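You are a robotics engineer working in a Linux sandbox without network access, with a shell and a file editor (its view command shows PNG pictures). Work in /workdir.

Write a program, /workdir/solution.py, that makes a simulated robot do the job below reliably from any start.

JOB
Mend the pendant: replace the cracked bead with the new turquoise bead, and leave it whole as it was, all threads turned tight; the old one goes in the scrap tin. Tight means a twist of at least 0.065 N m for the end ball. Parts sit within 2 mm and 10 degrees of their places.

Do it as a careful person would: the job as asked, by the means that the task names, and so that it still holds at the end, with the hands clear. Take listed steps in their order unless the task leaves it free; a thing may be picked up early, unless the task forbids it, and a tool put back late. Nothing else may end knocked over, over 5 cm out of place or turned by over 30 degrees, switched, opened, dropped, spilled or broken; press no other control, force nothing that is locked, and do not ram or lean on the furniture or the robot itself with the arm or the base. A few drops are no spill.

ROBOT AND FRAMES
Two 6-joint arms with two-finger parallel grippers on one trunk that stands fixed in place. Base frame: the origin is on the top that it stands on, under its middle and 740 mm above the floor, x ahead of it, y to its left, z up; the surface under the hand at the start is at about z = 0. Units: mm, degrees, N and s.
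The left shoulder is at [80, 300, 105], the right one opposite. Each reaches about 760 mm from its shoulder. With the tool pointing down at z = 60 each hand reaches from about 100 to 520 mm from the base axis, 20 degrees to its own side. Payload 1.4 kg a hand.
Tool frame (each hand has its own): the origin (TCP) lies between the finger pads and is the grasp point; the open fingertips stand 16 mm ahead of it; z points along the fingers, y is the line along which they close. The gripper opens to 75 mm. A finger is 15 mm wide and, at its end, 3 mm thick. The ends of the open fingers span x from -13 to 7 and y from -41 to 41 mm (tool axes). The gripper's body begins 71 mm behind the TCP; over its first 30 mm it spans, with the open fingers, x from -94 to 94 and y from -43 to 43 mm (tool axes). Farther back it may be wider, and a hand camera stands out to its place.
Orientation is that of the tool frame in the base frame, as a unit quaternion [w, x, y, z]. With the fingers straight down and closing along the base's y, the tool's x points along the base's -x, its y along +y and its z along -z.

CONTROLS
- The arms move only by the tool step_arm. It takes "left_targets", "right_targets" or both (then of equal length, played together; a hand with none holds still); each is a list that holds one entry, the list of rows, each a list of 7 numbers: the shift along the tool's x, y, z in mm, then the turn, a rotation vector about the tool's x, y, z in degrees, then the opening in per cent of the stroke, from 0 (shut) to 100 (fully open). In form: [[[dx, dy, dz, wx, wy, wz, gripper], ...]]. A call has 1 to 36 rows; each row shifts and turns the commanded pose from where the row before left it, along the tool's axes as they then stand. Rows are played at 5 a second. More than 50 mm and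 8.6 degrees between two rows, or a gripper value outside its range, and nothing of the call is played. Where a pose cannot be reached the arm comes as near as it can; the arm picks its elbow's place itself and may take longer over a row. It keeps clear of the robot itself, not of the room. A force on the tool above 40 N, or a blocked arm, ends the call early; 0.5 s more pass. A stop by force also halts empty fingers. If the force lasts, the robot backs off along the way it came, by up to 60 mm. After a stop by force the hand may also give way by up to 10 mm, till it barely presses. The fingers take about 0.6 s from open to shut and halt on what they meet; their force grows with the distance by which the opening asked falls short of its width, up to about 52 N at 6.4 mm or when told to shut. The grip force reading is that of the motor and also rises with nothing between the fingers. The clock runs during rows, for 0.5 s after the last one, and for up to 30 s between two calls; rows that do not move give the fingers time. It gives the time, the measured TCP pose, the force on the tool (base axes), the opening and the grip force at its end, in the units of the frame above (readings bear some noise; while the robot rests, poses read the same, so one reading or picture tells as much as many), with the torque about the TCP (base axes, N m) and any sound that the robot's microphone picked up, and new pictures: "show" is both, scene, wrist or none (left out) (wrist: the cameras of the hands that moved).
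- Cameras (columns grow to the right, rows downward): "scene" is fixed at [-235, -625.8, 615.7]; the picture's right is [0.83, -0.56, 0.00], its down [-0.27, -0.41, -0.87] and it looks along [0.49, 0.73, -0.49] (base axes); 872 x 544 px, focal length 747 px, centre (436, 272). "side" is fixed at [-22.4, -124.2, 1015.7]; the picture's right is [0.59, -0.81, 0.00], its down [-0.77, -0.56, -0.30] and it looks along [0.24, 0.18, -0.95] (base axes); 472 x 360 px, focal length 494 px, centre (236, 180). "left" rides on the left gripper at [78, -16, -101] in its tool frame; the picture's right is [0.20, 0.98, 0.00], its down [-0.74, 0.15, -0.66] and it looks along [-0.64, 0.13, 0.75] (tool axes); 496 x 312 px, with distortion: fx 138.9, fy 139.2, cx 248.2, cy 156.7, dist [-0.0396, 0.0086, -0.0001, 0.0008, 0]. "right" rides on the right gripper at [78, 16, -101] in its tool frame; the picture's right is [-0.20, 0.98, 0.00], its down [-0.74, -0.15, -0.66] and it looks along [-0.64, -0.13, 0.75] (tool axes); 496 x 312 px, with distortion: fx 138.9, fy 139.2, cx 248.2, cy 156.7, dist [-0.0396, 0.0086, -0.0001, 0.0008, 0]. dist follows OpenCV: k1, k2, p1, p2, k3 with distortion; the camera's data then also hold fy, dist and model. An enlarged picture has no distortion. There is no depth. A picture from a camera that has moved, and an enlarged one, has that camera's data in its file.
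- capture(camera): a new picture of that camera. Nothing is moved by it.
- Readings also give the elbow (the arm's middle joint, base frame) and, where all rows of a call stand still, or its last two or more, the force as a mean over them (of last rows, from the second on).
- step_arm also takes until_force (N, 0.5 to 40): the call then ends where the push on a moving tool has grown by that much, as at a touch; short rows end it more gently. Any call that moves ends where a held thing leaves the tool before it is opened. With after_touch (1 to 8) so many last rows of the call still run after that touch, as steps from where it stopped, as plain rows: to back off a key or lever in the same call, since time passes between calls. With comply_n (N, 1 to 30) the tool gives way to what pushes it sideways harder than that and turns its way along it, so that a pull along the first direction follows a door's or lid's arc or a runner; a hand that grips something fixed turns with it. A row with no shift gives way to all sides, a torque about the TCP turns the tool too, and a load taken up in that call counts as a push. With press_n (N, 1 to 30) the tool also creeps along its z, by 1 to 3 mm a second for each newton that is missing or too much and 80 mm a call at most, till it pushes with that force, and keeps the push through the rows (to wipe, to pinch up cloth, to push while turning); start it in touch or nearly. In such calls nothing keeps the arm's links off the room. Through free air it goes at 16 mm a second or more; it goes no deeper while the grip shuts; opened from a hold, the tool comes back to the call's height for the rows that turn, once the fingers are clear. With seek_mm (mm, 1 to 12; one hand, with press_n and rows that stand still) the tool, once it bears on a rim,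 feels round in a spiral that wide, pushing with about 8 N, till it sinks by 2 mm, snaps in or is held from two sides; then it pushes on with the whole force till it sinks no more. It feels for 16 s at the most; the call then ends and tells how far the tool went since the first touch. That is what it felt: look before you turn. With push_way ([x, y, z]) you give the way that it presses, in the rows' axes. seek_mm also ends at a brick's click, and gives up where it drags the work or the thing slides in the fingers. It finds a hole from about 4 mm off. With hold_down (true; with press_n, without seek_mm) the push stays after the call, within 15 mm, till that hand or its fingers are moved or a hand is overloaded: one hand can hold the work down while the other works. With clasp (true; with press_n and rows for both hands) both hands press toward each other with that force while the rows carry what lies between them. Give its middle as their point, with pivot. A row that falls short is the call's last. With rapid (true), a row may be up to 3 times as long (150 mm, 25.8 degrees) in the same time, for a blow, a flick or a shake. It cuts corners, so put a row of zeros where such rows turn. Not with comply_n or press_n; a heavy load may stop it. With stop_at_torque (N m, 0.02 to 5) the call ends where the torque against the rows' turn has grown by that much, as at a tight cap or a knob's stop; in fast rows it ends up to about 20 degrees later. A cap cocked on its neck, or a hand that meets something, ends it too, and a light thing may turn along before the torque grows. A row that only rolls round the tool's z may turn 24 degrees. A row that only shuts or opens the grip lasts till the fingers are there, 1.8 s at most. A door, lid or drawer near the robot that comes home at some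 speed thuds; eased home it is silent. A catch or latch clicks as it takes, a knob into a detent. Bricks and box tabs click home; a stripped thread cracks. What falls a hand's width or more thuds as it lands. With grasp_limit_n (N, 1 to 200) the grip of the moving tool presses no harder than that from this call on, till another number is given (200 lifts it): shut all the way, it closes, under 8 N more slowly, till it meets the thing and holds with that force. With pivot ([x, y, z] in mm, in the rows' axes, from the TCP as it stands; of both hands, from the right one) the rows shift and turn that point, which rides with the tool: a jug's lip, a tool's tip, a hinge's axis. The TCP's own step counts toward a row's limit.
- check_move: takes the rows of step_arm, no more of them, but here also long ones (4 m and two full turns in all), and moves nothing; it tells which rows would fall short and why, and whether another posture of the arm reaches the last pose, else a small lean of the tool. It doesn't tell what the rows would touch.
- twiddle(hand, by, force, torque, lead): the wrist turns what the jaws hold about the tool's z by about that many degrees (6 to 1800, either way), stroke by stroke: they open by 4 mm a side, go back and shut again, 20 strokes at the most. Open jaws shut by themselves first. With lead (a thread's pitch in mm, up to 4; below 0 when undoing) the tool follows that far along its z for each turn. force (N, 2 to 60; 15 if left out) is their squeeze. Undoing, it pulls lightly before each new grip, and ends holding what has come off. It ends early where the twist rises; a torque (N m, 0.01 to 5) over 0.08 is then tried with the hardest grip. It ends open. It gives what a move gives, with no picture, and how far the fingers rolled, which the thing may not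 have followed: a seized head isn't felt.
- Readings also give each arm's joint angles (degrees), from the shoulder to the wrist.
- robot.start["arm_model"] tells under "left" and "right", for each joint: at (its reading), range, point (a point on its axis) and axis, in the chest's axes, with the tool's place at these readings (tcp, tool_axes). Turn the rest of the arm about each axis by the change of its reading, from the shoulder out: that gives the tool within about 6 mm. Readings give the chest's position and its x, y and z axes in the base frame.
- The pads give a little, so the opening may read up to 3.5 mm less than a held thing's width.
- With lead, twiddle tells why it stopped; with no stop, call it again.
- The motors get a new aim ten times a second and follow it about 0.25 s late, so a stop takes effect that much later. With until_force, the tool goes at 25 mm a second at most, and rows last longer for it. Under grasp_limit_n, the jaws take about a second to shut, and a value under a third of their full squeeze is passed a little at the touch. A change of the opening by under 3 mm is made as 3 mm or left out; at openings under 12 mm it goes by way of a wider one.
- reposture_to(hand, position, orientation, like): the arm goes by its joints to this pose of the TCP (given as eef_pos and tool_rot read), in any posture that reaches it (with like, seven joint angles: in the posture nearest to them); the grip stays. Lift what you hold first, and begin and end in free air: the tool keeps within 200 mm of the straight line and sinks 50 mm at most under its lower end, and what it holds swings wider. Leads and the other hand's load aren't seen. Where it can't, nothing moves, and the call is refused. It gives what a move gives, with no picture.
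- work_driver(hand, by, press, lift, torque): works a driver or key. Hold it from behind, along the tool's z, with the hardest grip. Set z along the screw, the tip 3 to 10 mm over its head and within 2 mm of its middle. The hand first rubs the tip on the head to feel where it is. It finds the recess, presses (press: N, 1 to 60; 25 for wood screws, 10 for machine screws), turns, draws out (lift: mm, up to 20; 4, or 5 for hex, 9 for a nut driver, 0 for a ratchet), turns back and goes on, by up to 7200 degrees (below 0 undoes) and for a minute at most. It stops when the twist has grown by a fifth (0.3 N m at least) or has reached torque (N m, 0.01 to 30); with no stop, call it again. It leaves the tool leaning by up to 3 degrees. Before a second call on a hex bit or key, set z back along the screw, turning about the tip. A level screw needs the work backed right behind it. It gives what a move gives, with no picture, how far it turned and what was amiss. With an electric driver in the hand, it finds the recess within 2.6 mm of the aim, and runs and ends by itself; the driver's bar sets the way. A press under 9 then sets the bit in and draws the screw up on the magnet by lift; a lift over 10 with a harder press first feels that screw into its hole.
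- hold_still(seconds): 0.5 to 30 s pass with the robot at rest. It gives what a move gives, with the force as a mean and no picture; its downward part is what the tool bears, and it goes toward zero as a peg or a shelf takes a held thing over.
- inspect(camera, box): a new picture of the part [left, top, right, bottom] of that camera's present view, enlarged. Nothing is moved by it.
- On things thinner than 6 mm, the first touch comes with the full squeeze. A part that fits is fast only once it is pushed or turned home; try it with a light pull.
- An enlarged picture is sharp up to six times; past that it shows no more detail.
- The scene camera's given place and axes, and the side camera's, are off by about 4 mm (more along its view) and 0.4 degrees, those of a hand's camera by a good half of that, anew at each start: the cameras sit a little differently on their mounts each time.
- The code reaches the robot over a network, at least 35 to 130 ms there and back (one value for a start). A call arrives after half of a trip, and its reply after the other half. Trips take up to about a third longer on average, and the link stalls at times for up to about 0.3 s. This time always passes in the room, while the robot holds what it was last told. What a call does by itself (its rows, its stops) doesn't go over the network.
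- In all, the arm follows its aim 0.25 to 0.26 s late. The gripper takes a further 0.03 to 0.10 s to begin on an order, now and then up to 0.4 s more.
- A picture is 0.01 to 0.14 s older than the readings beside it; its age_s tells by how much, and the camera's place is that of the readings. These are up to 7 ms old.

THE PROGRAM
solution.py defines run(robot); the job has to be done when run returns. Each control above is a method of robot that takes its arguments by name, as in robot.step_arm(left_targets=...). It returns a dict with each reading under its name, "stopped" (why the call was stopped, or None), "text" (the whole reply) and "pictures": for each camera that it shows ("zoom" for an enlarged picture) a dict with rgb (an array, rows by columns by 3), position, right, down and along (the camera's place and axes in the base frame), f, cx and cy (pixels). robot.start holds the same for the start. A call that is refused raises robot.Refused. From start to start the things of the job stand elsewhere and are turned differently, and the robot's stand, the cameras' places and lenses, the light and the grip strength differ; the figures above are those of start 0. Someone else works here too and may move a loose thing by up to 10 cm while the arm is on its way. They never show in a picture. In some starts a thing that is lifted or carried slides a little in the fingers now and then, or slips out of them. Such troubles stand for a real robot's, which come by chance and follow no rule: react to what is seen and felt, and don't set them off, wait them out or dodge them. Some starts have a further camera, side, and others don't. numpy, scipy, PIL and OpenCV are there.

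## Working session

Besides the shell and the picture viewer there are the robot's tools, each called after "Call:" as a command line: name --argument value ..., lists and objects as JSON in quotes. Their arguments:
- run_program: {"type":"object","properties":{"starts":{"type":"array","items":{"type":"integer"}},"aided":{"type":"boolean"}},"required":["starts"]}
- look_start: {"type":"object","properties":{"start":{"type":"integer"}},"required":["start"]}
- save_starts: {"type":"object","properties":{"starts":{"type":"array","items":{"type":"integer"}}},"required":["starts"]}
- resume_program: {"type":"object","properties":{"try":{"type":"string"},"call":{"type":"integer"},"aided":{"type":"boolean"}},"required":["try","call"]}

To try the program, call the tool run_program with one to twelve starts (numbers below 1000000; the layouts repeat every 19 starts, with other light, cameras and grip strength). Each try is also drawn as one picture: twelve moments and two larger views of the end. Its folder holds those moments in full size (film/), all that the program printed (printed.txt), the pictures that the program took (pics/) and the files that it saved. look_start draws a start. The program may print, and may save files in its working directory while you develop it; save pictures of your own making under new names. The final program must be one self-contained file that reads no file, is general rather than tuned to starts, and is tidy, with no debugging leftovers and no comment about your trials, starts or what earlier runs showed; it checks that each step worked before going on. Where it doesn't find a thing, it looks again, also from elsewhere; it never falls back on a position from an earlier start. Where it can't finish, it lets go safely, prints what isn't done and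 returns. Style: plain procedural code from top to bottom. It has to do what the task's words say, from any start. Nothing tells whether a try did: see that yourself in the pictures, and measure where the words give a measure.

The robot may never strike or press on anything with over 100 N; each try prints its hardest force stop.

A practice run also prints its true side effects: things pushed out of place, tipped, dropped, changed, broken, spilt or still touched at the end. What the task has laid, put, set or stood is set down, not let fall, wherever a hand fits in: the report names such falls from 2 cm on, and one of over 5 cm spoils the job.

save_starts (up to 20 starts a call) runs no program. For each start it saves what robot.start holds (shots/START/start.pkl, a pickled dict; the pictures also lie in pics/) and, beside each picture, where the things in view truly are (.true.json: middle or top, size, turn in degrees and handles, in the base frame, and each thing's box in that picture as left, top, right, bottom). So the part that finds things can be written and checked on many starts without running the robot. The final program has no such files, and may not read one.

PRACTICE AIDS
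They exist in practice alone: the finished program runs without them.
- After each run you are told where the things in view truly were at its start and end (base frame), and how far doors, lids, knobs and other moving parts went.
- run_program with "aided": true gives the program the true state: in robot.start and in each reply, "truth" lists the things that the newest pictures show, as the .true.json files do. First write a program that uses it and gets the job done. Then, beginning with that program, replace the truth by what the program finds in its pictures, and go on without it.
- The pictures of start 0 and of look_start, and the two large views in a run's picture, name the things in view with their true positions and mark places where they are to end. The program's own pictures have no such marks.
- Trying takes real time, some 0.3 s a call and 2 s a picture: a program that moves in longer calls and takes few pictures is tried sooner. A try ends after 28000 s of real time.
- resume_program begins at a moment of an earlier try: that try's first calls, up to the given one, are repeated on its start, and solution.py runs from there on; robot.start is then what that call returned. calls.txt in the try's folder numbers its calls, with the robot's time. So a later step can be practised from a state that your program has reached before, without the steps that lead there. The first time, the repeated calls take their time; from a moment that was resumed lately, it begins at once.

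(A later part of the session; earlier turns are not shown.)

```bash
cd /workdir && cat src/a_head* src/b_arm*
```

```text
"""Mend the bead pendant: swap the cracked bead for the new one and screw the end ball back on.

Lengths are in mm and angles in degrees.  The arm's readings are some degrees off, so the
program measures the joints' offsets with the hand camera and plans in true coordinates.
"""
import re
from collections import namedtuple
from types import SimpleNamespace

import cv2
import numpy as np
from scipy.ndimage import gaussian_filter1d
from scipy.optimize import least_squares
from scipy.spatial.transform import Rotation

UP = np.array([0.0, 0.0, 1.0])
JOINTS = [0, 1, 3, 4, 5, 6]

# A part is a sphere with flats `half` from its centre; on the pin its centre is at height `seat`.
Part = namedtuple("Part", "name colour radius half seat")
ONYX = Part("onyx bead", "dark", 8.7, 7.5, 65.6)
SPACER = Part("spacer bead", "silver", 7.0, 6.0, 79.0)
CRACKED = Part("cracked bead", "green", 11.4, 9.5, 94.5)
NEW = Part("turquoise bead", "green", 11.4, 9.5, 94.5)
AMBER = Part("amber bead", "amber", 9.35, 8.0, 112.0)
BALL = Part("end ball", "silver", 6.9, 5.7, 125.7)
PIN_TOP = 125.0
TRAY_FLOOR = 6.0
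TIN_FLOOR = 4.0


class Setback(Exception):
    """A step didn't go as planned; the robot looks again and repeats it."""


# ---------------------------------------------------------------- geometry

def unit(v):
    return v / np.linalg.norm(v, axis=-1, keepdims=True)


def length(v):
    return np.linalg.norm(v, axis=-1)


def rotation(vector):
    return Rotation.from_rotvec(np.radians(vector)).as_matrix()


def rotation_vector(matrix):
    return np.degrees(Rotation.from_matrix(matrix).as_rotvec())


def turned(matrix, vector):
    return np.einsum("...ij,...j->...i", matrix, vector)


def grid(*ranges):
    return np.stack(np.meshgrid(*ranges, indexing="ij"), axis=-1).reshape(-1, len(ranges)).astype(float)


def ring(radius, height=0.0, count=12):
    angles = np.arange(count) * 2 * np.pi / count
    return np.stack([radius * np.cos(angles), radius * np.sin(angles), np.full(count, height)], axis=1)


def frame(half_x, half_y, height, count=5):
    """Points along a level rectangle."""
    steps = np.linspace(-1, 1, count)
    return np.vstack([grid(steps * half_x, [-half_y, half_y], [height]),
                      grid([-half_x, half_x], steps[1:-1] * half_y, [height])])


def placed(points, places):
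    """A thing's own points in the base frame, for places given as x, y and turn."""
    x, y, turn = np.moveaxis(places, -1, 0)[..., None]
    cos, sin = np.cos(np.radians(turn)), np.sin(np.radians(turn))
    return np.stack([x + cos * points[:, 0] - sin * points[:, 1], y + sin * points[:, 0] + cos * points[:, 1],
                     0 * x + points[:, 2]], axis=-1)


def above(place, height):
    return np.array([place[0], place[1], height])


# ---------------------------------------------------------------- the arm

BACKLASH = np.array([0.12, 0.03, 0.0, 0.0, 0.03, 0.12])


def make_arm(robot, side):
    model = robot.start["arm_model"][side]
    chest = UP * robot.start["chest position"][2]
    sign = 1 if side == "right" else -1
    along = unit(np.array([-0.6432, -sign * 0.1330, 0.7541]))
    down = unit(np.cross(along, [-sign * 0.2026, 0.9793, 0.0]))
    arm = SimpleNamespace(
        robot=robot, side=side, at=np.array(model["at"])[JOINTS], limits=np.array(model["range"])[JOINTS],
        axes=unit(np.array(model["axis"])[JOINTS]), points=np.array(model["point"])[JOINTS] + chest,
        tcp=model["tcp"] + chest, tool=Rotation.from_matrix(np.array(model["tool_axes"]).T).as_matrix(),
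        lens=np.array([78.2, sign * 16.1, -100.2]), lens_axes=np.stack([np.cross(down, along), down, along], 1),
        offset=np.zeros(6), mount=np.zeros(6), backlash=BACKLASH, friction=np.full(6, 0.25), slack=np.zeros(6),
        motors=None, lag=np.zeros(6), sent=np.zeros(6), opening=100.0, gains=None, tips=[], raised=False,
        held=None, hold=None, lean=0.0)
    take_readings(arm, robot.start)
    return arm


def forward(arm, joints):
    """Tool position, tool axes and Jacobian at these joint angles (one set or many)."""
    steps = rotation(((joints - arm.at)[..., None] * arm.axes).reshape(-1, 3)).reshape(*joints.shape, 3, 3)
    turn, shift, axes, points = np.eye(3) + 0 * steps[..., 0, :, :], 0.0, [], []
    for k in range(6):
        axes.append(turn @ arm.axes[k])
        points.append(turn @ arm.points[k] + shift)
        turn = turn @ steps[..., k, :, :]
        shift = points[-1] - turn @ arm.points[k]
    position = turn @ arm.tcp + shift
    jacobian = np.concatenate([np.radians(np.cross(axes, position - np.array(points))), axes], axis=-1)
    return position, turn @ arm.tool, np.moveaxis(jacobian, 0, -1)


def inverse(arm, position, axes, joints):
    """True joint angles for a pose, and by how many degrees the joints' limits make the tool miss it."""
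    low, high = arm.limits.T + arm.offset + [[1.5], [-1.5]]
    weight = np.array([1.0, 1.0, 1.0, 0.3, 0.3, 0.3])
    joints = np.clip(joints, low, high)
    for _ in range(40):
        now, now_axes, jacobian = forward(arm, joints)
        error = np.r_[position - now, rotation_vector(axes @ now_axes.T)]
        free = np.ones(6)
        for _ in range(2):
            system = jacobian * weight[:, None] * free
            step = np.linalg.solve(system.T @ system + 1e-3 * np.eye(6), system.T @ (error * weight))
            free[((joints <= low) & (step < 0)) | ((joints >= high) & (step > 0))] = 0
        if np.abs(step).max() < 0.002:
            break
        joints = np.clip(joints + step * min(1.0, 15 / np.abs(step).max()), low, high)
    return joints, length(error)


def take_readings(arm, reply, passed=()):
    """Keep the reply's readings.

    The rounded motor angles are sharpened by the tool's pose.  Each joint lags its motor by its
    backlash, to a side that follows from the angles passed on the way.
    """
    joints = np.array(reply[arm.side + "_joint angles"])[JOINTS]
    position, axes, jacobian = forward(arm, joints)
    turn = rotation_vector(Rotation.from_quat(np.roll(reply[arm.side + "_tool_rot"], -1)).as_matrix() @ axes.T)
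    system = np.vstack([jacobian[:3] / 0.12, jacobian[3:] / 0.06, np.eye(6) / 0.04])
    misfit = np.r_[(reply[arm.side + "_eef_pos"] - position) / 0.12, turn / 0.06, np.zeros(6)]
    motors = joints + np.linalg.lstsq(system, misfit, rcond=None)[0]
    if arm.motors is not None:
        way = [arm.motors] + [np.where(np.abs(angles - motors) < 0.5, motors, angles) for angles in passed] + [motors]
        for step in np.diff(way, axis=0):
            arm.lag = np.clip(arm.lag + step / np.maximum(arm.backlash, 0.08), -1, 1)
    arm.motors, arm.joints = motors, motors - arm.backlash * arm.lag
    arm.gap = reply[arm.side + "_finger_gap"]
    arm.reply = reply


def tool_pose(arm):
    return forward(arm, arm.joints + arm.offset)[:2]


def bearing(arm, point):
    """The direction from the arm's foot to a point."""
    return np.degrees(np.arctan2(point[1] - arm.points[0][1], point[0] - arm.points[0][0]))


def hand_axes(arm, point, roll=0.0, lean=0.0):
    """Tool axes over a point: fingers down and leaning away from the arm's foot, then turned clockwise."""
    return rotation(UP * (bearing(arm, point) - roll)) @ rotation([0, -lean, 0]) @ np.diag([-1.0, 1.0, -1.0])


def grips(arm, part):
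    return -5.0 < arm.gap - 2 * part.radius < 1.5


def rows_through(arm, aims):
    """The rows that step the command from the first of these motor angles through the others."""
    positions, axes, _ = forward(arm, np.array(aims))
    backs = axes[:-1].swapaxes(1, 2)
    rows = np.c_[turned(backs, np.diff(positions, axis=0)), rotation_vector(backs @ axes[1:]),
                 np.full(len(backs), arm.opening)]
    return {arm.side + "_targets": [rows.tolist()]}


def play_aims(arm, aims, passed=(), **options):
    try:
        reply = arm.robot.step_arm(**rows_through(arm, aims), **options)
    except arm.robot.Refused as refusal:
        raise Setback(str(refusal))
    take_readings(arm, reply, () if reply["stopped"] else passed)
    arm.slack = (arm.motors if reply["stopped"] else aims[-1]) - arm.joints
    arm.sent = arm.sent + aims[-1] - aims[0]
    if reply["stopped"]:
        raise Setback(reply["stopped"])
    if arm.held and not grips(arm, arm.held):
        raise Setback("the %s has left the fingers" % arm.held.name)


def in_rows(arm, path):
    """Split the steps of a path that are too long for one row."""
    path = np.array([arm.joints + arm.offset, *path])
    positions, axes, _ = forward(arm, path)
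    counts = 1 + np.maximum(length(np.diff(positions, axis=0)) // 35,
                            length(rotation_vector(axes[1:] @ axes[:-1].swapaxes(1, 2))) // 7.3).astype(int)
    return np.vstack([np.linspace(*ends, count + 1)[1:] for *ends, count in zip(path, path[1:], counts)])


def led_aims(arm, targets, lead=1.0):
    """The present aim, then those that bring the joints to the targets: each is led by its friction and backlash.

    In free air no joint stays farther than that from its command, which keeps the reckoning from drifting.
    """
    play = arm.friction + arm.backlash
    joints, slack = arm.joints, np.clip(arm.slack, -play, play)
    aims = [joints + slack]
    for target in targets:
        step = target - joints
        led = np.clip(slack + lead * step * np.clip(np.abs(step) * 60, 0, 10), -play, play)
        joints, slack = target, np.where(step * (led - slack) > 0, led, slack)
        aims.append(joints + slack)
    return aims


def follow(arm, path, lead=1.0):
    """Run through true joint angles."""
    targets = in_rows(arm, path) - arm.offset
    aims = led_aims(arm, targets, lead)
    for first in range(0, len(targets), 36):
        play_aims(arm, aims[first:first + 37], targets[first:first + 36])


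def relax(arm):
    """Take back any push beyond what the joints' friction holds."""
    held = np.clip(arm.joints + arm.slack, arm.motors - arm.friction / 2, arm.motors + arm.friction / 2)
    play_aims(arm, [arm.joints + arm.slack, held])


def eased(count):
    """Shares of a way for so many rows, starting and ending gently."""
    time = np.arange(1, count + 1) / count
    return time - 0.6 * np.sin(2 * np.pi * time) / (2 * np.pi)


def joint_path(arm, poses):
    joints, path = arm.joints + arm.offset, []
    for position, axes in poses:
        joints, _ = inverse(arm, position, axes, joints)
        path.append(joints)
    return path


def line_to(arm, position, axes, pace):
    """Move in a straight line, by about `pace` mm a row."""
    start, start_axes = tool_pose(arm)
    turn = rotation_vector(axes @ start_axes.T)
    count = int(max(length(position - start) / pace, length(turn) / 4)) + 2
    poses = [(start + share * (position - start), rotation(turn * share) @ start_axes) for share in eased(count)]
    follow(arm, joint_path(arm, poses))
    if length(tool_pose(arm)[0] - position) > 25:
        raise Setback("the hand can't get there")


def settle_at(arm, position, axes, within):
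    """Correct what friction has left.  The joints stick and slip, so it may take many tries."""
    before = arm.sent - arm.joints
    for tries in range(30):
        now, _, jacobian = forward(arm, arm.joints + arm.offset)
        if length((now - position) * [1, 1, 0.6]) < within * (1 + tries / 20):
            break
        in_vain = arm.sent - arm.joints - before
        if length(jacobian[:3] @ in_vain) > 18:
            play_aims(arm, [arm.joints + arm.slack + in_vain * share for share in (1, 0.5, 0)])
            raise Setback("the hand is held back")
        follow(arm, joint_path(arm, [(position, axes)]), lead=0.1 * (length(now - position) > 1.0))
    relax(arm)
    SAY('settled', tries, tool_pose(arm)[0] - position, 'vain', jacobian[:3] @ (arm.sent - arm.joints - before), quiet=length(tool_pose(arm)[0] - position) < 2.5)


def feel(arm, rise, firmness=2.5):
    """Go up or down by the shoulder alone, so that no other joint's friction leads the tool astray.

    Gives True once the way is made, False where the tool is held back; it then still pushes.
    """
    start, _, jacobian = forward(arm, arm.joints + arm.offset)
    per_mm, least_lag = np.eye(6)[1] * np.sign(rise) / jacobian[2, 1], 0.0
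    follow(arm, [arm.joints + arm.offset + share * 1.5 * per_mm for share in eased(2)])
    for sent in np.arange(1.5, abs(rise) + 20, 1.5):
        gone = (tool_pose(arm)[0][2] - start[2]) * np.sign(rise)
        least_lag = min(least_lag, sent - gone)
        FEEL(arm, sent, gone)
        if gone > abs(rise):
            return True
        if sent - gone - least_lag > firmness + 0.6 / length(per_mm):
            break
        play_aims(arm, [arm.joints + arm.slack + share * 1.5 * per_mm for share in (0, 0.5, 1)])
    return False


def measure_friction(arm):
    """Rock every joint in free air: what it loses at a reversal is twice its friction."""
    rock, lost = np.array([2.0, -2.0, 2.0, -2.0, 3.0, 4.0]), []
    for sign in (1, -1, 1, -1, 1, -1):
        before = arm.motors
        play_aims(arm, [before + sign * rock * share for share in [0, *eased(5)]])
        lost.append(np.abs(rock) - np.abs(arm.motors - before))
    arm.friction = np.clip(0.42 * np.mean(lost[1:], axis=0), 0.05, 1.2)
    arm.slack = -np.sign(rock) * (arm.friction + arm.backlash)


def set_fingers(arm, gap, **options):
    arm.opening = float(np.clip(gap / 0.75, 0, 100))
    play_aims(arm, [arm.joints + arm.slack] * 3, **options)
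```

```bash
cd /workdir && cat src/c_find* src/d_measure*
```

```text
# ---------------------------------------------------------------- finding things by their colours

def fixed_picture(data):
    return SimpleNamespace(
        rgb=data["rgb"], f=data["f"], centre=np.array([data["cx"], data["cy"]]), position=np.array(data["position"]),
        axes=np.array([data["right"], data["down"], data["along"]]).T, gains=None, layers={}, blocks=[])


def project(picture, points):
    local = (points - picture.position) @ picture.axes
    return picture.centre + picture.f * local[..., :2] / np.maximum(local[..., 2:], 1e-3)


def rays(picture, pixels):
    return unit(np.insert((pixels - picture.centre) / picture.f, 2, 1.0, axis=-1)) @ picture.axes.T


def in_picture(picture, pixels, margin=0.0):
    return ((pixels >= margin) & (pixels < np.array(picture.rgb.shape[1::-1]) - margin)).all(axis=-1)


def pick(image, pixels):
    pixels = np.clip(pixels, 0, np.array(image.shape[1::-1]) - 1).astype(int)
    return image[pixels[..., 1], pixels[..., 0]]


def wood_gains(picture):
    """Colour gains that give the table top a standard brown, whatever the light and the camera."""
    pixels = project(picture, grid(np.arange(60, 500, 4), np.arange(-300, 300, 4), [0]))
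    colours = pick(picture.rgb, pixels[in_picture(picture, pixels)]) + 1.0
    warmth = np.log(colours[:, 0] / colours[:, 2])
    colours, warmth = colours[colours[:, 1] > 45], warmth[colours[:, 1] > 45]
    low, high = np.percentile(warmth, [50, 88])
    return np.array([140.0, 114.0, 96.0]) / np.median(colours[(warmth >= low) & (warmth <= high)], axis=0)


def ramp(values, start, end):
    return np.clip((values - start) / (end - start), 0, 1)


def colour_layers(picture):
    """For each colour name, how much each pixel has it, from 0 to 1."""
    if not picture.layers:
        gains = wood_gains(picture) if picture.gains is None else picture.gains
        red, green, blue = cv2.split(np.log(cv2.GaussianBlur(picture.rgb * gains, (0, 0), 0.7) + 6))
        light = np.exp(np.maximum(red, green))
        redness, blueness = red - green, blue - green
        lit = ramp(light, 35, 55)
        grey = np.log(picture.rgb.mean(axis=2) + 10)
        detail = (cv2.GaussianBlur(grey, (0, 0), 0.5) - cv2.GaussianBlur(grey, (0, 0), 3.0)) ** 2
        picture.layers = {
            "dark": ramp(light, 95, 60),
            "amber": ramp(blueness, -0.5, -0.75) * ramp(redness, 0.15, 0.3),
            "green": ramp(redness, -0.15, -0.35) * ramp(blueness, 0.2, 0.1) * lit,
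            "red": ramp(redness, 0.45, 0.65) * ramp(blueness, -0.6, -0.4),
            "slate": ramp(redness - blueness, 0.05, -0.08) * ramp(blueness, -0.02, 0.04) * lit,
            "pale": ramp(redness, 0.16, 0.09) * ramp(redness, -0.15, -0.05) * ramp(light, 90, 120),
            "tan": ramp(redness, -0.15, -0.05) * np.maximum(
                ramp(redness + blueness, 0.005, -0.06) * ramp(light, 80, 110),
                ramp(redness, 0.16, 0.12) * ramp(blueness, -0.02, -0.06) * ramp(light, 145, 170)),
            "silver": ramp(redness - blueness, 0.3, 0.2) * ramp(redness, -0.2, -0.1),
            "glint": ramp(np.sqrt(cv2.GaussianBlur(detail, (0, 0), 0.8)), 0.02, 0.11),
            "wood": (ramp(redness, 0.09, 0.15) * ramp(redness, 0.45, 0.35) * ramp(blueness, -0.42, -0.32) * lit),
        }
    return picture.layers


def on_leaflet(across, up):
    """Points of the leaflet's leaning face, measured from the middle of its lower edge."""
    points = grid(across, up)
    return np.stack([points[:, 0], 0.485 * points[:, 1], 0.875 * points[:, 1]], axis=1)


# A pattern lists a thing's colours: the colour, its weight, and the points of the thing that have it.
LEAFLET = [("dark", 0.5, on_leaflet([115, 185], [40, 65, 90])),
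           ("dark", 0.5, np.vstack([on_leaflet([-172, -128], [163]), on_leaflet([20, 75], [36]),
                                    on_leaflet([-13], [265]), on_leaflet([-50], [215])])),
           ("pale", 1.0, np.vstack([on_leaflet([-195, -105, -80, -20, 10, 90], [70, 100, 200, 230]),
                                    on_leaflet([60, 120, 180], [295]), on_leaflet([120, 190], [215, 14])])),
           ("amber", 0.5, np.vstack([on_leaflet([-117], [131]), on_leaflet([-153], [80])])),
           ("green", 0.3, np.vstack([on_leaflet([-153], [28]), on_leaflet([184], [265]), on_leaflet([48], [98])])),
           ("wood", 0.6, grid(np.linspace(-200, 200, 9), [-14], [0]))]
TRAY = [("tan", 1.0, np.vstack([frame(66, 56, 11, 7), frame(55, 45, TRAY_FLOOR), frame(30, 25, TRAY_FLOOR, 3)])),
        ("tan", -1.0, np.vstack([frame(75, 65, 7, 7), frame(88, 78, 0)]))]
TIN = [("red", 1.0, np.vstack([ring(20, 8), ring(36, 8), ring(43, 12, 24)])),
       ("red", -1.0, np.vstack([ring(53, 12, 24), ring(62, 8, 24)]))]


def pendant_pattern(stack):
    beads = [(part.colour, 1.0, ring(0.8 * part.radius, part.seat, 8)) for part in stack if part.colour != "silver"]
    base = [("slate", 1.0, np.vstack([ring(28, 14), ring(35, 14)])), ("slate", -1.0, ring(62, 8))]
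    return [(colour, weight / (len(beads) + 1), points) for colour, weight, points in beads + base]


def part_pattern(part):
    height, colour = part.half + TRAY_FLOOR / 2, "glint" if part is BALL else part.colour
    inside = np.vstack([ring(share * part.radius, height, 8) for share in (0.4, 0.8)])
    around = ring(part.radius + 10, height)
    return [(colour, 1.0, inside), (colour, -1.0, around)] + [("red", -1.0, around)] * (part is not CRACKED)


def hidden(job, picture, points):
    """Which points lie behind the leaflet or a held part, seen from this camera."""
    out = np.zeros(points.shape[:-1], bool)
    for centre, radius in picture.blocks:
        out |= length(np.cross(unit(points - picture.position), centre - picture.position)) < radius + 2
    if job.leaflet is not None:
        axes = rotation([0, 0, job.leaflet[2]]) @ rotation([-29.0, 0, 0])
        eye, local = (picture.position - above(job.leaflet, 0)) @ axes, (points - above(job.leaflet, 0)) @ axes
        share = eye[1] / (eye[1] - local[..., 1] + 1e-6)
        across, _, up = np.moveaxis(eye + share[..., None] * (local - eye), -1, 0)
        out |= (share > 0) & (share < 1.01) & (np.abs(across) < 225) & (up > -5) & (up < 320)
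    return out


def pattern_score(job, pictures, pattern, places):
    """How well the pictures show the pattern at each place: about 1 at best."""
    score = np.zeros(len(places))
    for colour, weight, points in pattern:
        points, total, seen = placed(points, places), 0.0, 0.0
        for picture in pictures:
            pixels = project(picture, points)
            shown = in_picture(picture, pixels) * 1.0
            if pattern is not LEAFLET:
                shown *= ~hidden(job, picture, points)
            tint = pick(colour_layers(picture)[colour], pixels)
            if colour != "dark":
                shown *= 1 - pick(colour_layers(picture)["dark"], pixels) * (1 - tint)
            total = total + (tint * shown).sum(axis=1)
            seen = seen + shown.sum(axis=1)
        doubt = 0.12 * points.shape[1]
        score += weight * (total + doubt * (weight < 0) * 0.5) / (seen + doubt)
    return score


def search(job, pictures, pattern, around, reach, step, turns=(0.0,), allowed=None):
    """The place (x, y, turn) within reach that shows the pattern best, and its score."""
    span = np.arange(-reach, reach + 1, step)
    places = grid(around[0] + span, around[1] + span, turns)
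    places = places[length(places[:, :2] - around[:2]) <= reach]
    if allowed:
        places = places[allowed(places)]
    spacing = np.array([step, step, turns[1] - turns[0] if len(turns) > 1 else 0.0])
    nudges = np.unique(grid(*[[-1, 0, 1]] * 3) * spacing, axis=0)
    for keep in (200, 40, 8, 1):
        scores = np.concatenate([pattern_score(job, pictures, pattern, some)
                                 for some in np.array_split(places, len(places) // 20000 + 1)])
        best, nudges = places[np.argsort(-scores)[:keep]], nudges / 2
        places = (best[:, None] + nudges).reshape(-1, 3)
    return best[0], scores.max()


# ---------------------------------------------------------------- measuring with the hand camera

def lens_pose(arm, joints, offset, mount):
    position, axes, _ = forward(arm, joints + offset)
    return position + axes @ (arm.lens + mount[:3]), axes @ rotation(mount[3:]) @ arm.lens_axes


def place_picture(arm, picture):
    """Give a hand picture the camera's place as it is best known now."""
    picture.position, picture.axes = lens_pose(arm, picture.motors - arm.backlash * picture.lag, arm.offset, arm.mount)
    return picture


def held_centre(arm):
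    position, axes = tool_pose(arm)
    return position + axes @ arm.hold


def hand_picture(arm, point=None, zoom=1.0, nominal=False):
    """The whole view, or an enlarged part round a point."""
    raw = arm.robot.start["pictures"][arm.side]
    size = np.array(raw["rgb"].shape[1::-1])
    box, corner = np.ceil(size / zoom), np.zeros(2)
    if point is not None:
        position, axes = lens_pose(arm, arm.joints, arm.offset, arm.mount * (not nominal))
        local = (point - position) @ axes
        slope = local[:2] / local[2]
        pixel = [raw["cx"], raw["cy"]] + raw["f"] * slope * (1 + raw["dist"][0] * (slope @ slope))
        corner = np.clip(np.round(pixel - box / 2), 0, size - box)
    reply = arm.robot.inspect(camera=arm.side, box=np.r_[corner, corner + box].astype(int).tolist())
    picture = fixed_picture(reply["pictures"]["zoom"])
    picture.motors, picture.lag, picture.gains = arm.motors, arm.lag, arm.gains
    picture.blocks = [(held_centre(arm), arm.held.radius + 1.0)] if arm.held else []
    return place_picture(arm, picture)


def behind_fingers(arm, picture, points):
    position, axes = tool_pose(arm)
    way = picture.position + (points - picture.position)[:, None] * np.linspace(0.3, 1.03, 150)[:, None]
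    x, y, z = np.moveaxis((way - position) @ axes, -1, 0)
    y = np.abs(y) - arm.gap / 2
    return ((z < 17.5) & (x < 8.5) & (y > -0.8) & (y < 4.5 + 0.3 * (16 - z))).any(axis=1)


def outlines(arm, picture, parts, centres, blocks):
    """The spheres' outline points that the camera sees freely, and for each the number of its part."""
    circle = ring(1.0, count=120)
    spheres = [(centre, part.radius) for centre, part in zip(centres, parts)] + list(blocks)
    points, numbers = [], []
    for number, (part, centre) in enumerate(zip(parts, centres)):
        sight = unit(centre - picture.position)
        across = unit(np.cross(sight, picture.axes[:, 1]))
        sine = part.radius / length(centre - picture.position)
        rim = centre + part.radius * (circle @ [across, np.cross(sight, across), sight] * np.sqrt(1 - sine ** 2)
                                      - sight * sine)
        free = (np.abs(rim[:, 2] - centre[2]) < part.half - 0.7) & ~behind_fingers(arm, picture, rim)
        for other, radius in spheres:
            if length(other - picture.position) < length(centre - picture.position):
                free &= length(np.cross(unit(rim - picture.position), other - picture.position)) > radius + 0.6
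        free &= in_picture(picture, project(picture, rim), 8)
        points.append(rim[free])
        numbers += [number] * free.sum()
    return np.vstack(points), np.array(numbers, int)


def nearest_edges(image, pixels, normals, reach):
    """The strongest colour edge along each normal, and its strength."""
    steps = np.arange(-reach, reach + 0.01, 0.25)
    profiles = 0
    for aside in (-1.5, 0, 1.5):
        where = pixels[:, None] + steps[:, None] * normals[:, None] + aside * normals[:, None, ::-1] * [1, -1] - 0.5
        profiles = profiles + cv2.remap(image, where.astype(np.float32), None, cv2.INTER_LINEAR,
                                        borderMode=cv2.BORDER_REPLICATE) / 3
    slopes = 4 * length(gaussian_filter1d(profiles, 2.5, axis=1, order=1, mode="nearest"))
    peak = np.argmax(slopes * np.exp(-0.8 * (steps / reach) ** 2), axis=1).clip(1, len(steps) - 2)
    before, at, after = (slopes[np.arange(len(peak)), peak + k] for k in (-1, 0, 1))
    shift = steps[peak] + 0.25 * np.clip((before - after) / (2 * np.minimum(before - 2 * at + after, -1e-6)), -1, 1)
    return pixels + shift[:, None] * normals, at


def best_shift(picture, parts, centres, points, numbers, spread):
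    """The shift, within the spread across and along the line of sight, that lays the outlines on edges."""
    image = cv2.GaussianBlur(picture.rgb.astype(np.float32), (0, 0), 1.5)
    slope = (cv2.Sobel(image, -1, 1, 0) + 1j * cv2.Sobel(image, -1, 0, 1)) / 8
    grain = (slope ** 2).sum(axis=2)
    grain /= np.abs(grain) + 4
    sight = unit(centres.mean(axis=0) - picture.position)
    across = unit(np.cross(sight, picture.axes[:, 1]))
    span = np.arange(-spread[0], spread[0] + 0.1, 0.35)
    shifts = grid(span, span, np.arange(-spread[1], spread[1] + 0.1, 4.0)) @ [across, np.cross(sight, across), sight]
    normals = unit(project(picture, points) - project(picture, centres[numbers])) @ [1, 1j]
    scores = (pick(grain, project(picture, points[::2] + shifts[:, None])) * np.conj(normals[::2]) ** 2).real.mean(1)
    inner = (0.75 * points + 0.25 * centres[numbers])
    for number in set(numbers):
        tint = pick(colour_layers(picture)[parts[number].colour],
                    project(picture, inner[numbers == number][::4] + shifts[:, None]))
        scores += 0.4 * tint.mean(axis=1) * np.mean(numbers == number)
    return shifts[np.argmax(scores)]


def measure(arm, parts, middle, spread=(4.0, 4.0), blocks=(), picture=None):
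    """Fit the outlines of one part, or of parts on the pin, whose mean centre is near `middle`.

    Gives that centre, the parts' axis and how much of the outlines lies on edges; None where they aren't there.
    """
    heights = np.array([part.seat for part in parts])
    heights, axis = (heights - heights.mean())[:, None], UP
    radii = np.array([part.radius for part in parts])
    picture = picture or hand_picture(arm, middle, 6.0)
    points, numbers = outlines(arm, picture, parts, middle + heights * axis, blocks)
    if len(points) < 25:
        return None
    middle = middle + best_shift(picture, parts, middle + heights * axis, points, numbers, spread)
    image = cv2.GaussianBlur(picture.rgb.astype(np.float32), (0, 0), 0.7)
    for reach in (1.5 if len(parts) > 2 else 0.8, 0.8, 0.6, 0.4, 0.4):
        points, numbers = outlines(arm, picture, parts, middle + heights * axis, blocks)
        if len(points) < 25:
            return None
        pixels = project(picture, points)
        normals = unit(pixels - project(picture, middle + heights[numbers] * axis))
        edges, strength = nearest_edges(image, pixels, normals,
                                        max(2.0, reach * picture.f / length(middle - picture.position)))
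        sights, trust = rays(picture, edges), np.minimum(strength / 6, 1)

        def gaps(x):
            centres = x[:3] + heights[numbers] * unit(np.r_[x[3:], 1.0])
            return length(np.cross(sights, centres - picture.position)) - radii[numbers]

        x = least_squares(lambda x: np.r_[gaps(x) * trust, x[3:] * (0.3 if len(parts) > 2 else 30)],
                          np.r_[middle, axis[:2] / axis[2]], loss="cauchy", f_scale=reach / 6).x
        middle, axis = x[:3], unit(np.r_[x[3:], 1.0])
    inside = project(picture, np.linspace(middle + heights[numbers] * axis, points, 11)[2:8])
    layers, light = colour_layers(picture), np.log(pick(image, inside).mean(axis=-1) + 10)
    tint = np.mean([pick(layers[parts[number].colour], pixel) for number, pixel in zip(numbers, inside[-1])])
    shade, shine = pick(layers["dark"], inside[-1]).mean(), np.percentile(light, 97) - np.median(light)
    match = np.mean((np.abs(gaps(x)) < 0.9 * length(middle - picture.position) / picture.f) & (strength > 1.5))
    looks_right = (arm.held is BALL or shine > 0.17) if parts == [BALL] else tint + 0.5 * shade > 0.3
    DEBUG(picture, parts, points, edges, match, tint, shine)
    if match < 0.45 or not looks_right:
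        return None
    return SimpleNamespace(middle=middle, axis=axis, match=match, tint=tint, picture=picture)


def find_fingertips(arm, pictures):
    """Where the camera sees the open fingers' tips.  They are dark in every picture; the background isn't."""
    picture = place_picture(arm, pictures[-1])
    light = np.max([cv2.GaussianBlur(each.rgb.mean(axis=2), (0, 0), 1) for each in pictures], axis=0)
    position, axes = tool_pose(arm)
    for side in (-1, 1):
        tip = np.array([5.5, side * 39.6, 16.0])
        left, top = np.maximum(project(picture, position + axes @ tip).astype(int) - 35, 0)
        patch = light[top:top + 80, left:left + 70]
        dark = patch < (np.percentile(patch, 8) + np.median(patch[:15])) / 2
        count, labels = cv2.connectedComponents(dark.astype(np.uint8))
        rows, columns = np.nonzero(labels == 1 + np.argmax(np.bincount(labels[-1], minlength=count + 1)[1:]))
        columns = columns[rows < rows.min(initial=80) + 5]
        if 30 < len(columns) < 90 and rows.min() > 0:
            pixel = np.array([left + columns.mean() + 0.5, top + rows.min()])
            arm.tips.append((tip, rays(picture, pixel) @ picture.axes))


def calibrate(job, arm):
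    """Fit the joints' offsets, the camera's mount and the pendant's place to the sightings of it."""
    motors, lags, seen, axes, heights, depth_error, axis_error = (
        np.array([getattr(each, name) for each in job.sightings])
        for name in ("motors", "lag", "seen", "axis", "height", "depth_error", "axis_error"))
    doubt = np.r_[np.repeat([3.0, 3.0, 1.5, 0.3, 0.06, 0.06], 3) * (0.1 if job.calibrated else 1.0), 12.0, 12.0]

    def misfit(x):
        lenses, lens_axes = lens_pose(arm, motors - x[12:18] * lags, x[:6], x[6:12])
        miss = turned(lens_axes.swapaxes(1, 2), above(x[18:], 0) + heights[:, None] * UP - lenses) - seen
        depth = (miss * unit(seen)).sum(axis=1, keepdims=True)
        lens, turn = arm.lens + x[6:9], rotation(x[9:12]) @ arm.lens_axes
        return np.concatenate(
            [(miss - depth * unit(seen)).ravel() / 0.4, depth[:, 0] / depth_error,
             (np.degrees(turned(lens_axes, axes)[:, :2]) / axis_error[:, None]).ravel(),
             *[np.cross(turn @ sight, tip - lens) / 0.15 for tip, sight in arm.tips],
             (x - job.prior) / doubt])

    x = least_squares(misfit, np.r_[arm.offset, arm.mount, arm.backlash, job.pendant], loss="soft_l1", f_scale=2).x
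    aim = arm.joints + arm.slack
    arm.offset, arm.mount, arm.backlash, job.pendant = x[:6], x[6:12], x[12:18], x[18:]
    arm.joints = arm.motors - arm.backlash * arm.lag
    arm.slack = aim - arm.joints


def note_sighting(job, arm, parts, fit):
    """Calibrate anew with one more view of the beads on the pin."""
    picture = fit.picture
    seen = (fit.middle - picture.position) @ picture.axes
    size = sum(part.radius for part in parts if part.colour != "silver") + 4.0
    job.sightings.append(SimpleNamespace(
        motors=picture.motors, lag=picture.lag, seen=seen, axis=fit.axis @ picture.axes,
        height=np.mean([part.seat for part in parts]), depth_error=0.8 + (length(seen) / 150) ** 2 * 200 / size ** 2,
        axis_error={3: 2.0, 4: 1.0, 5: 0.7}.get(len(parts), 1e3)))
    calibrate(job, arm)


def at_height(fit, height):
    """Where the line of sight to a fitted centre passes a known height."""
    sight = fit.middle - fit.picture.position
    return fit.picture.position + sight * (height - fit.picture.position[2]) / sight[2]
```

```bash
cd /workdir && cat src/e_plan* src/f_look*
```

```text
# ---------------------------------------------------------------- keeping clear of things

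TRAVEL_HEIGHT = 172.0


def rod(start, end, radius):
    """A rod as a row of spheres: x, y, z and radius."""
    count = int(length(np.subtract(end, start)) / 12) + 2
    return np.c_[np.linspace(start, end, count), np.full(count, radius)]


def other_arm(job, arm):
    return job.arms["left" if arm.side == "right" else "right"]


def arm_spheres(arm):
    position, axes = tool_pose(arm)
    elbow, wrist = arm.reply[arm.side + "_elbow"], position - 220 * axes[:, 2]
    return np.vstack([rod(above(arm.points[0], 105), elbow, 45), rod(elbow, wrist, 45), rod(wrist, position, 100)])


def obstacles(job, arm, goal=(0.0, 0.0)):
    """What the hand must keep clear of, apart from the parts at its goal."""
    spheres = [rod([0, 0, 0], [0, 0, 70], 55), rod([0, 0, 60], [-90, 0, 400], 38), arm_spheres(other_arm(job, arm))]
    spheres += [rod(above(each.points[0], 0), above(each.points[0], 105), 52) for each in job.arms.values()]
    pendant = job.pendant
    spheres += [rod(above(pendant, 20), above(pendant, 30), 30),
                np.c_[above(pendant, 0) + ring(48, 5, 24), np.full(24, 10)]]
    if length(pendant - goal[:2]) > 1:
        spheres.append(rod(above(pendant, 50), above(pendant, 122), 12))
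    spheres += [np.r_[centre, part.radius] for part, centre in job.lying.items() if length(centre[:2] - goal[:2]) > 1]
    for place, points in ((job.leaflet, on_leaflet(np.arange(-210, 211, 14), np.arange(0, 304, 15))),
                          (job.tray, frame(68, 58, 11, 30)), (job.tin, np.vstack([ring(r, 16, 60) for r in (44, 58)]))):
        if place is not None:
            spheres.append(np.c_[placed(points, place), np.full(len(points), 2.0)])
    return np.vstack(spheres)


def clearance(arm, spheres, position, axes, gap):
    """The hand's least distance from the obstacles; boxes stand for its fingers, camera and wrist."""
    half = gap / 2
    boxes = np.array([[-14, 7, half + 5, 6, 16], [-30, 8, half + 14, -15, 6], [-55, 9, half + 22, -32, -15],
                      [-96, 10, max(half + 32, 48), -80, -32], [0, 100, 35, -122, -82], [-80, -8, 36, -300, -80]])
    low, high = boxes[:, [0, 2, 3]] * [1, -1, 1], boxes[:, [1, 2, 4]]
    local = ((spheres[:, :3] - position) @ axes)[:, None]
    to_boxes = length(np.maximum(np.maximum(low - local, local - high), 0)).min(axis=1)
    wrist = position + axes @ [-44, 0, -160]
    to_motor = length(spheres[:, :3] - wrist - 65 * unit(above(wrist - arm.points[0], 0))) - 42
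    return (np.minimum(to_boxes, to_motor) - spheres[:, 3]).min()


def posture(arm, position, axes):
    """True joint angles for a pose anywhere, and how far they miss it."""
    swing = (bearing(arm, position) - bearing(arm, arm.tcp)) * arm.axes[0][2]
    return inverse(arm, position, axes, arm.at + np.eye(6)[0] * swing)


def reachable(arm, position, axes):
    """Whether the joints reach a pose from above, and the robot finds it clear of itself."""
    joints, misses = zip(*[posture(arm, position + UP * rise, axes) for rise in (35, -4)])
    if max(misses) > 0.5:
        return False
    way = np.linspace(arm.joints + arm.slack, joints[0] - arm.offset, 4)
    verdict = arm.robot.check_move(**rows_through(arm, [*way, joints[1] - arm.offset]))["text"]
    SAY('check_move', verdict[:150], quiet=True)
    return not re.search(r"fall short: row [\d, ]*4", verdict)


def choose_grip(job, arm, point, depth, gap, leans):
    """The roll and lean with which the hand best gets at a point from above, and how much room it has there."""
    spheres, choices = obstacles(job, arm, point), []
    for lean, roll in grid(leans, np.arange(-105, 106, 7.5)):
        axes = hand_axes(arm, point, roll, lean)
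        position = point - depth * axes[:, 2]
        room = min(clearance(arm, spheres, position + UP * rise, axes, gap) + rise / 8 for rise in (0, 30, 60))
        cost = 2 * lean + 0.1 * abs(roll) + 40 * np.exp(-room / 10) + 200 * (room < 2)
        choices.append((cost, roll, lean, room, position, axes))
    for _, roll, lean, room, position, axes in sorted(choices, key=lambda choice: choice[0]):
        if reachable(arm, position, axes):
            return roll, lean, room
    return 0.0, leans[0], -np.inf


def travel(job, arm, position, roll=0.0, lean=0.0):
    """Go to a pose by the simplest way that is clear: straight, over the top, or drawn in toward the foot."""
    start, start_axes = tool_pose(arm)
    local = hand_axes(arm, start).T @ start_axes
    here = np.r_[start, np.degrees(np.arctan2(-local[0, 1], local[1, 1])), np.degrees(np.arcsin(local[2, 0]))]
    there = np.r_[position, roll, lean]
    high = [np.r_[end[:2], max(end[2], TRAVEL_HEIGHT), end[3:]] for end in (here, there)]
    routes = [[here, np.r_[there[:2], max(here[2], there[2]), there[3:]], there] if here[2] > there[2] else
              [here, np.r_[here[:2], there[2], here[3:]], there], [here, *high, there]]
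    for radius, swing in grid([260, 200], [0, -12, 12]):
        angle = np.radians(bearing(arm, start) + swing)
        inner = np.r_[arm.points[0][:2] + radius * np.array([np.cos(angle), np.sin(angle)]), TRAVEL_HEIGHT, here[3], 0]
        routes.append([here, inner, high[1], there])
    spheres, choices = obstacles(job, arm), []
    for route in routes:
        steps = []
        for first, second in zip(route, route[1:]):
            count = int(np.ceil(max(length(second[:3] - first[:3]) / 16, np.abs(second - first)[3:].max() / 3.5)))
            steps += [first + share * (second - first) for share in eased(count + 1)] if count else []
        poses = [(step[:3], hand_axes(arm, step, *step[3:])) for step in steps or [there]]
        rooms = np.array([clearance(arm, spheres, *pose, arm.gap) for pose in [(start, start_axes)] + poses])
        wanted = np.minimum(min(rooms[0], 40.0), rooms[-1]) if job.calibrated else min(rooms[0], 45.0, rooms[-1])
        choices.append((min(rooms.min() - min(wanted, 14.0 if job.calibrated else 45.0) + 2, 0.0), poses))
    poses = max(choices, key=lambda choice: choice[0])[1]
    follow(arm, joint_path(arm, poses))


def make_way(job, arm, place):
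    """If the other arm is in the way to a place, draw it in and raise it.  There may be a wall beside it."""
    other, axes = other_arm(job, arm), hand_axes(arm, place)
    room = min(clearance(arm, arm_spheres(other), above(place, height), axes, 75) for height in (20, TRAVEL_HEIGHT))
    if room < 30 and not other.raised:
        other.raised = True
        travel(job, other, above(other.points[0], TRAVEL_HEIGHT) + [210, 0, 0])
        joints, raised = other.joints, np.array([0.0, -15.0, 55.0, 30.0, 90.0, 0.0])
        follow(other, [joints + share * (raised - joints) for share in eased(24)])


# ---------------------------------------------------------------- looking at the work

TABLE_MIDDLE = np.array([300.0, 0.0])


def pin(job, height):
    return above(job.pendant, height)


def centre_of(job, part):
    return pin(job, part.seat) if part in job.stack else job.lying[part]


def measure_stack(job, arm, parts, spread):
    blocks = [(held_centre(arm), arm.held.radius + 1.0)] if arm.held else []
    blocks += [(pin(job, part.seat + 1.0), part.radius + 1.0) for part in job.stack if part.seat > parts[-1].seat]
    return measure(arm, parts, pin(job, np.mean([part.seat for part in parts])), spread, blocks)


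def beads(job):
    return [part for part in job.stack if part is not BALL]


def sight_pendant(job, arm, spread=(3.0, 4.0)):
    """Measure the beads on the pin where they are expected, and correct the pendant's place."""
    fit = measure_stack(job, arm, beads(job), spread)
    if not fit:
        job.unsure.add("pendant")
        raise Setback("the pendant isn't where it was")
    job.pendant = at_height(fit, np.mean([part.seat for part in beads(job)]))[:2]


def sight_part(job, arm, part, spread):
    if part in job.stack:
        return sight_pendant(job, arm, spread)
    fit = measure(arm, [part], job.lying[part], spread)
    if not fit:
        job.unsure.add(part)
        raise Setback("the %s isn't where it was" % part.name)
    job.lying[part] = at_height(fit, job.lying[part][2])
    return fit


def before_leaflet(job, places, margin):
    """Which places are at least so far from the ground that the leaflet stands on."""
    across, behind, _ = ((np.c_[places[:, :2], 0 * places[:, 0]] - above(job.leaflet, 0))
                         @ rotation(UP * job.leaflet[2])).T
    return (behind < -margin) | (np.abs(across) > 210 + margin)


def floor_at(job, place):
    inside = np.abs((above(place, 0) - above(job.tray, 0)) @ rotation(UP * job.tray[2]))[:2] < [70, 60]
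    return TRAY_FLOOR if inside.all() else TIN_FLOOR if length(place[:2] - job.tin[:2]) < 45 else 0.0


def view_over(job, arm, place, roll=0.0):
    """A wide view of a place, from as nearly over it as there is room."""
    make_way(job, arm, place)
    outward, spheres = unit(above(place[:2] - arm.points[0][:2], 0)), obstacles(job, arm)
    for back in sorted(range(-160, 400, 20), key=lambda back: abs(back - 25)):
        position = above(place, TRAVEL_HEIGHT) - back * outward
        axes = hand_axes(arm, position, roll)
        if clearance(arm, spheres, position, axes, arm.gap) > 20 and posture(arm, position, axes)[1] < 15:
            travel(job, arm, position, roll)
            break
    view = hand_picture(arm)
    if arm.gains is None:
        arm.gains = wood_gains(view)
    return view


def lookouts(last):
    """Where to look for a thing, and with what roll: at its last place, then all over the table."""
    spots = sorted(grid([120, 280, 440], [-240, 0, 240]), key=lambda spot: length(spot - last[:2]))
    return [(last, roll) for roll in (0, 90, -90)] + [(spot, 0) for spot in spots]


def first_look(job, robot):
    """Find the pendant and the leaflet roughly, and pick the nearer arm."""
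    job.views = [fixed_picture(robot.start["pictures"][name]) for name in ("scene", "side")
                 if name in robot.start["pictures"]]
    job.pendant = search(job, job.views[:1], pendant_pattern(job.stack), TABLE_MIDDLE, 450, 5)[0][:2]

    def faces_pendant(places):
        front = placed(np.array([[0.0, -1.0, 0.0]]), places * [0, 0, 1])[:, 0, :2]
        return (front * unit(job.pendant - places[:, :2])).sum(axis=1) > 0.3

    job.leaflet = search(job, job.views, LEAFLET, TABLE_MIDDLE, 450, 16, np.arange(0, 360, 6.0), faces_pendant)[0]
    return min(job.arms.values(), key=lambda arm: length(arm.points[0][:2] - job.pendant))


def find_pendant(job, arm):
    last = job.pendant
    for place, roll in lookouts(last):
        view = view_over(job, arm, place, roll)
        found, score = search(job, [view], pendant_pattern(job.stack), place, 160, 4,
                              allowed=lambda places: before_leaflet(job, places, 20))
        job.pendant, parts = found[:2], beads(job)[-2:]
        fit = score > 0.2 and measure_stack(job, arm, parts, (9.0, 16.0))
        SAY('pendant', found, score, bool(fit), quiet=bool(fit))
        if fit:
            return view, parts, fit
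        job.pendant = last
    raise Setback("the pendant is nowhere to be seen")


def get_bearings(job, arm):
    """Find the pendant and look at it from several sides, to calibrate the arm and its camera there."""
    view, parts, fit = find_pendant(job, arm)
    job.prior, job.sightings = np.r_[arm.offset, arm.mount, arm.backlash, job.pendant], []
    views, fingers = [view], []
    note_sighting(job, arm, parts, fit)
    if not job.calibrated:
        measure_friction(arm)
    outward = unit(above(job.pendant - arm.points[0][:2], 0))
    for back, height, roll in ((15, 168, 0), (5, 162, -95), (0, 160, -20), (0, 160, 95), (0, 158, 20)):
        travel(job, arm, pin(job, height) - back * outward, roll)
        parts = beads(job) if job.ball_loose else job.stack
        fit = measure_stack(job, arm, parts, (7.0, 8.0))
        if fit:
            note_sighting(job, arm, parts, fit)
        if not job.calibrated:
            position, axes = tool_pose(arm)
            fingers.append(hand_picture(arm, position + axes @ [5.5, 0, 16], 4.5, nominal=True))
            views.append(hand_picture(arm))
    if len(job.sightings) < 5 or not fit:
        raise Setback("the pendant isn't where it was")
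    if not job.calibrated:
        find_fingertips(arm, fingers)
        calibrate(job, arm)
        survey(job, job.views + [place_picture(arm, view) for view in views])
    job.calibrated, job.lean = True, stroke_lean(job, arm)
    job.unsure.discard("pendant")


def find_tray(job, views, around, reach):
    return search(job, views, TRAY, around, reach, 10, np.arange(0, 180, 10.0),
                  lambda places: before_leaflet(job, places, 50))


def survey(job, views):
    """Place the other things from all the views so far."""
    job.leaflet = search(job, views, LEAFLET, job.leaflet, 30, 5, job.leaflet[2] + np.arange(-8, 9, 2.0))[0]
    job.tray = find_tray(job, views, TABLE_MIDDLE, 450)[0]
    job.tin = search(job, views, TIN, TABLE_MIDDLE, 450, 8, allowed=lambda places: before_leaflet(job, places, 35))[0]
    place = search(job, views, part_pattern(NEW), TABLE_MIDDLE, 450, 4,
                   allowed=lambda places: before_leaflet(job, places, 8))[0]
    job.lying[NEW] = above(place, floor_at(job, place) + NEW.half)
    job.unsure.add(NEW)
    SAY('survey', job.leaflet, job.tray, job.tin, place, quiet=True)


def find_tin(job, arm):
    for place, roll in lookouts(job.tin):
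        found, score = search(job, [view_over(job, arm, place, roll)], TIN, place, 160, 5,
                              allowed=lambda places: before_leaflet(job, places, 35))
        SAY('tin', found, score, quiet=score > 0.55)
        if score > 0.4:
            job.tin = found
            return
    raise Setback("the scrap tin is nowhere to be seen")


def seen_on_pin(job, arm, part):
    """Whether a part sits at its place on the pin."""
    travel(job, arm, pin(job, 158), 0.0, job.lean)
    sight_pendant(job, arm, (6.0, 8.0))
    seat = pin(job, part.seat + (part is BALL))
    fit = measure(arm, [part], seat, (2.0, 0.0))
    SAY('on pin?', part.name, fit and (fit.middle - seat, fit.match, fit.tint))
    return bool(fit) and fit.match > 0.6 and fit.tint > 0.3 and length(at_height(fit, seat[2]) - seat) < 2.5


def find_part(job, arm, part):
    """Look for a loose part by its colour, and try each likely spot for its outline."""
    if length(job.lying[part][:2] - job.pendant) < 25 and seen_on_pin(job, arm, part):
        job.stack.append(part)
        job.unsure.discard(part)
        del job.lying[part]
        return
    last = job.lying.pop(part)
    for place, roll in lookouts(last):
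        view = view_over(job, arm, place, roll)
        tray, score = find_tray(job, [view], place, 200)
        SAY('tray', tray, score, quiet=True)
        if score > 0.5:
            job.tray = tray
        view.blocks += [(pin(job, each.seat), each.radius + 6.0) for each in job.stack]
        tried = [centre[:2] for centre in job.lying.values()] + job.refuted + [job.pendant]

        def allowed(places):
            return before_leaflet(job, places, 4) & (length(places[:, None, :2] - tried).min(axis=1) > 13)

        for reach in (130, 130, 220, 220):
            found, score = search(job, [view], part_pattern(part), place, reach, 3, allowed=allowed)
            centre = above(found, floor_at(job, found) + part.half)
            fit = score > 0.25 and measure(arm, [part], centre, (9.0, 12.0))
            SAY('part', part.name, found, score, fit and fit.middle, quiet=bool(fit) and score > 0.6)
            if fit and fit.tint > 0.35 and fit.match > (0.7 if part is BALL else 0.5) and abs(fit.middle[2]) < 60:
                job.lying[part] = at_height(fit, centre[2])
                job.unsure.discard(part)
                return
            tried.append(found[:2])
    job.lying[part] = last
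    raise Setback("the %s is nowhere to be seen" % part.name)
```

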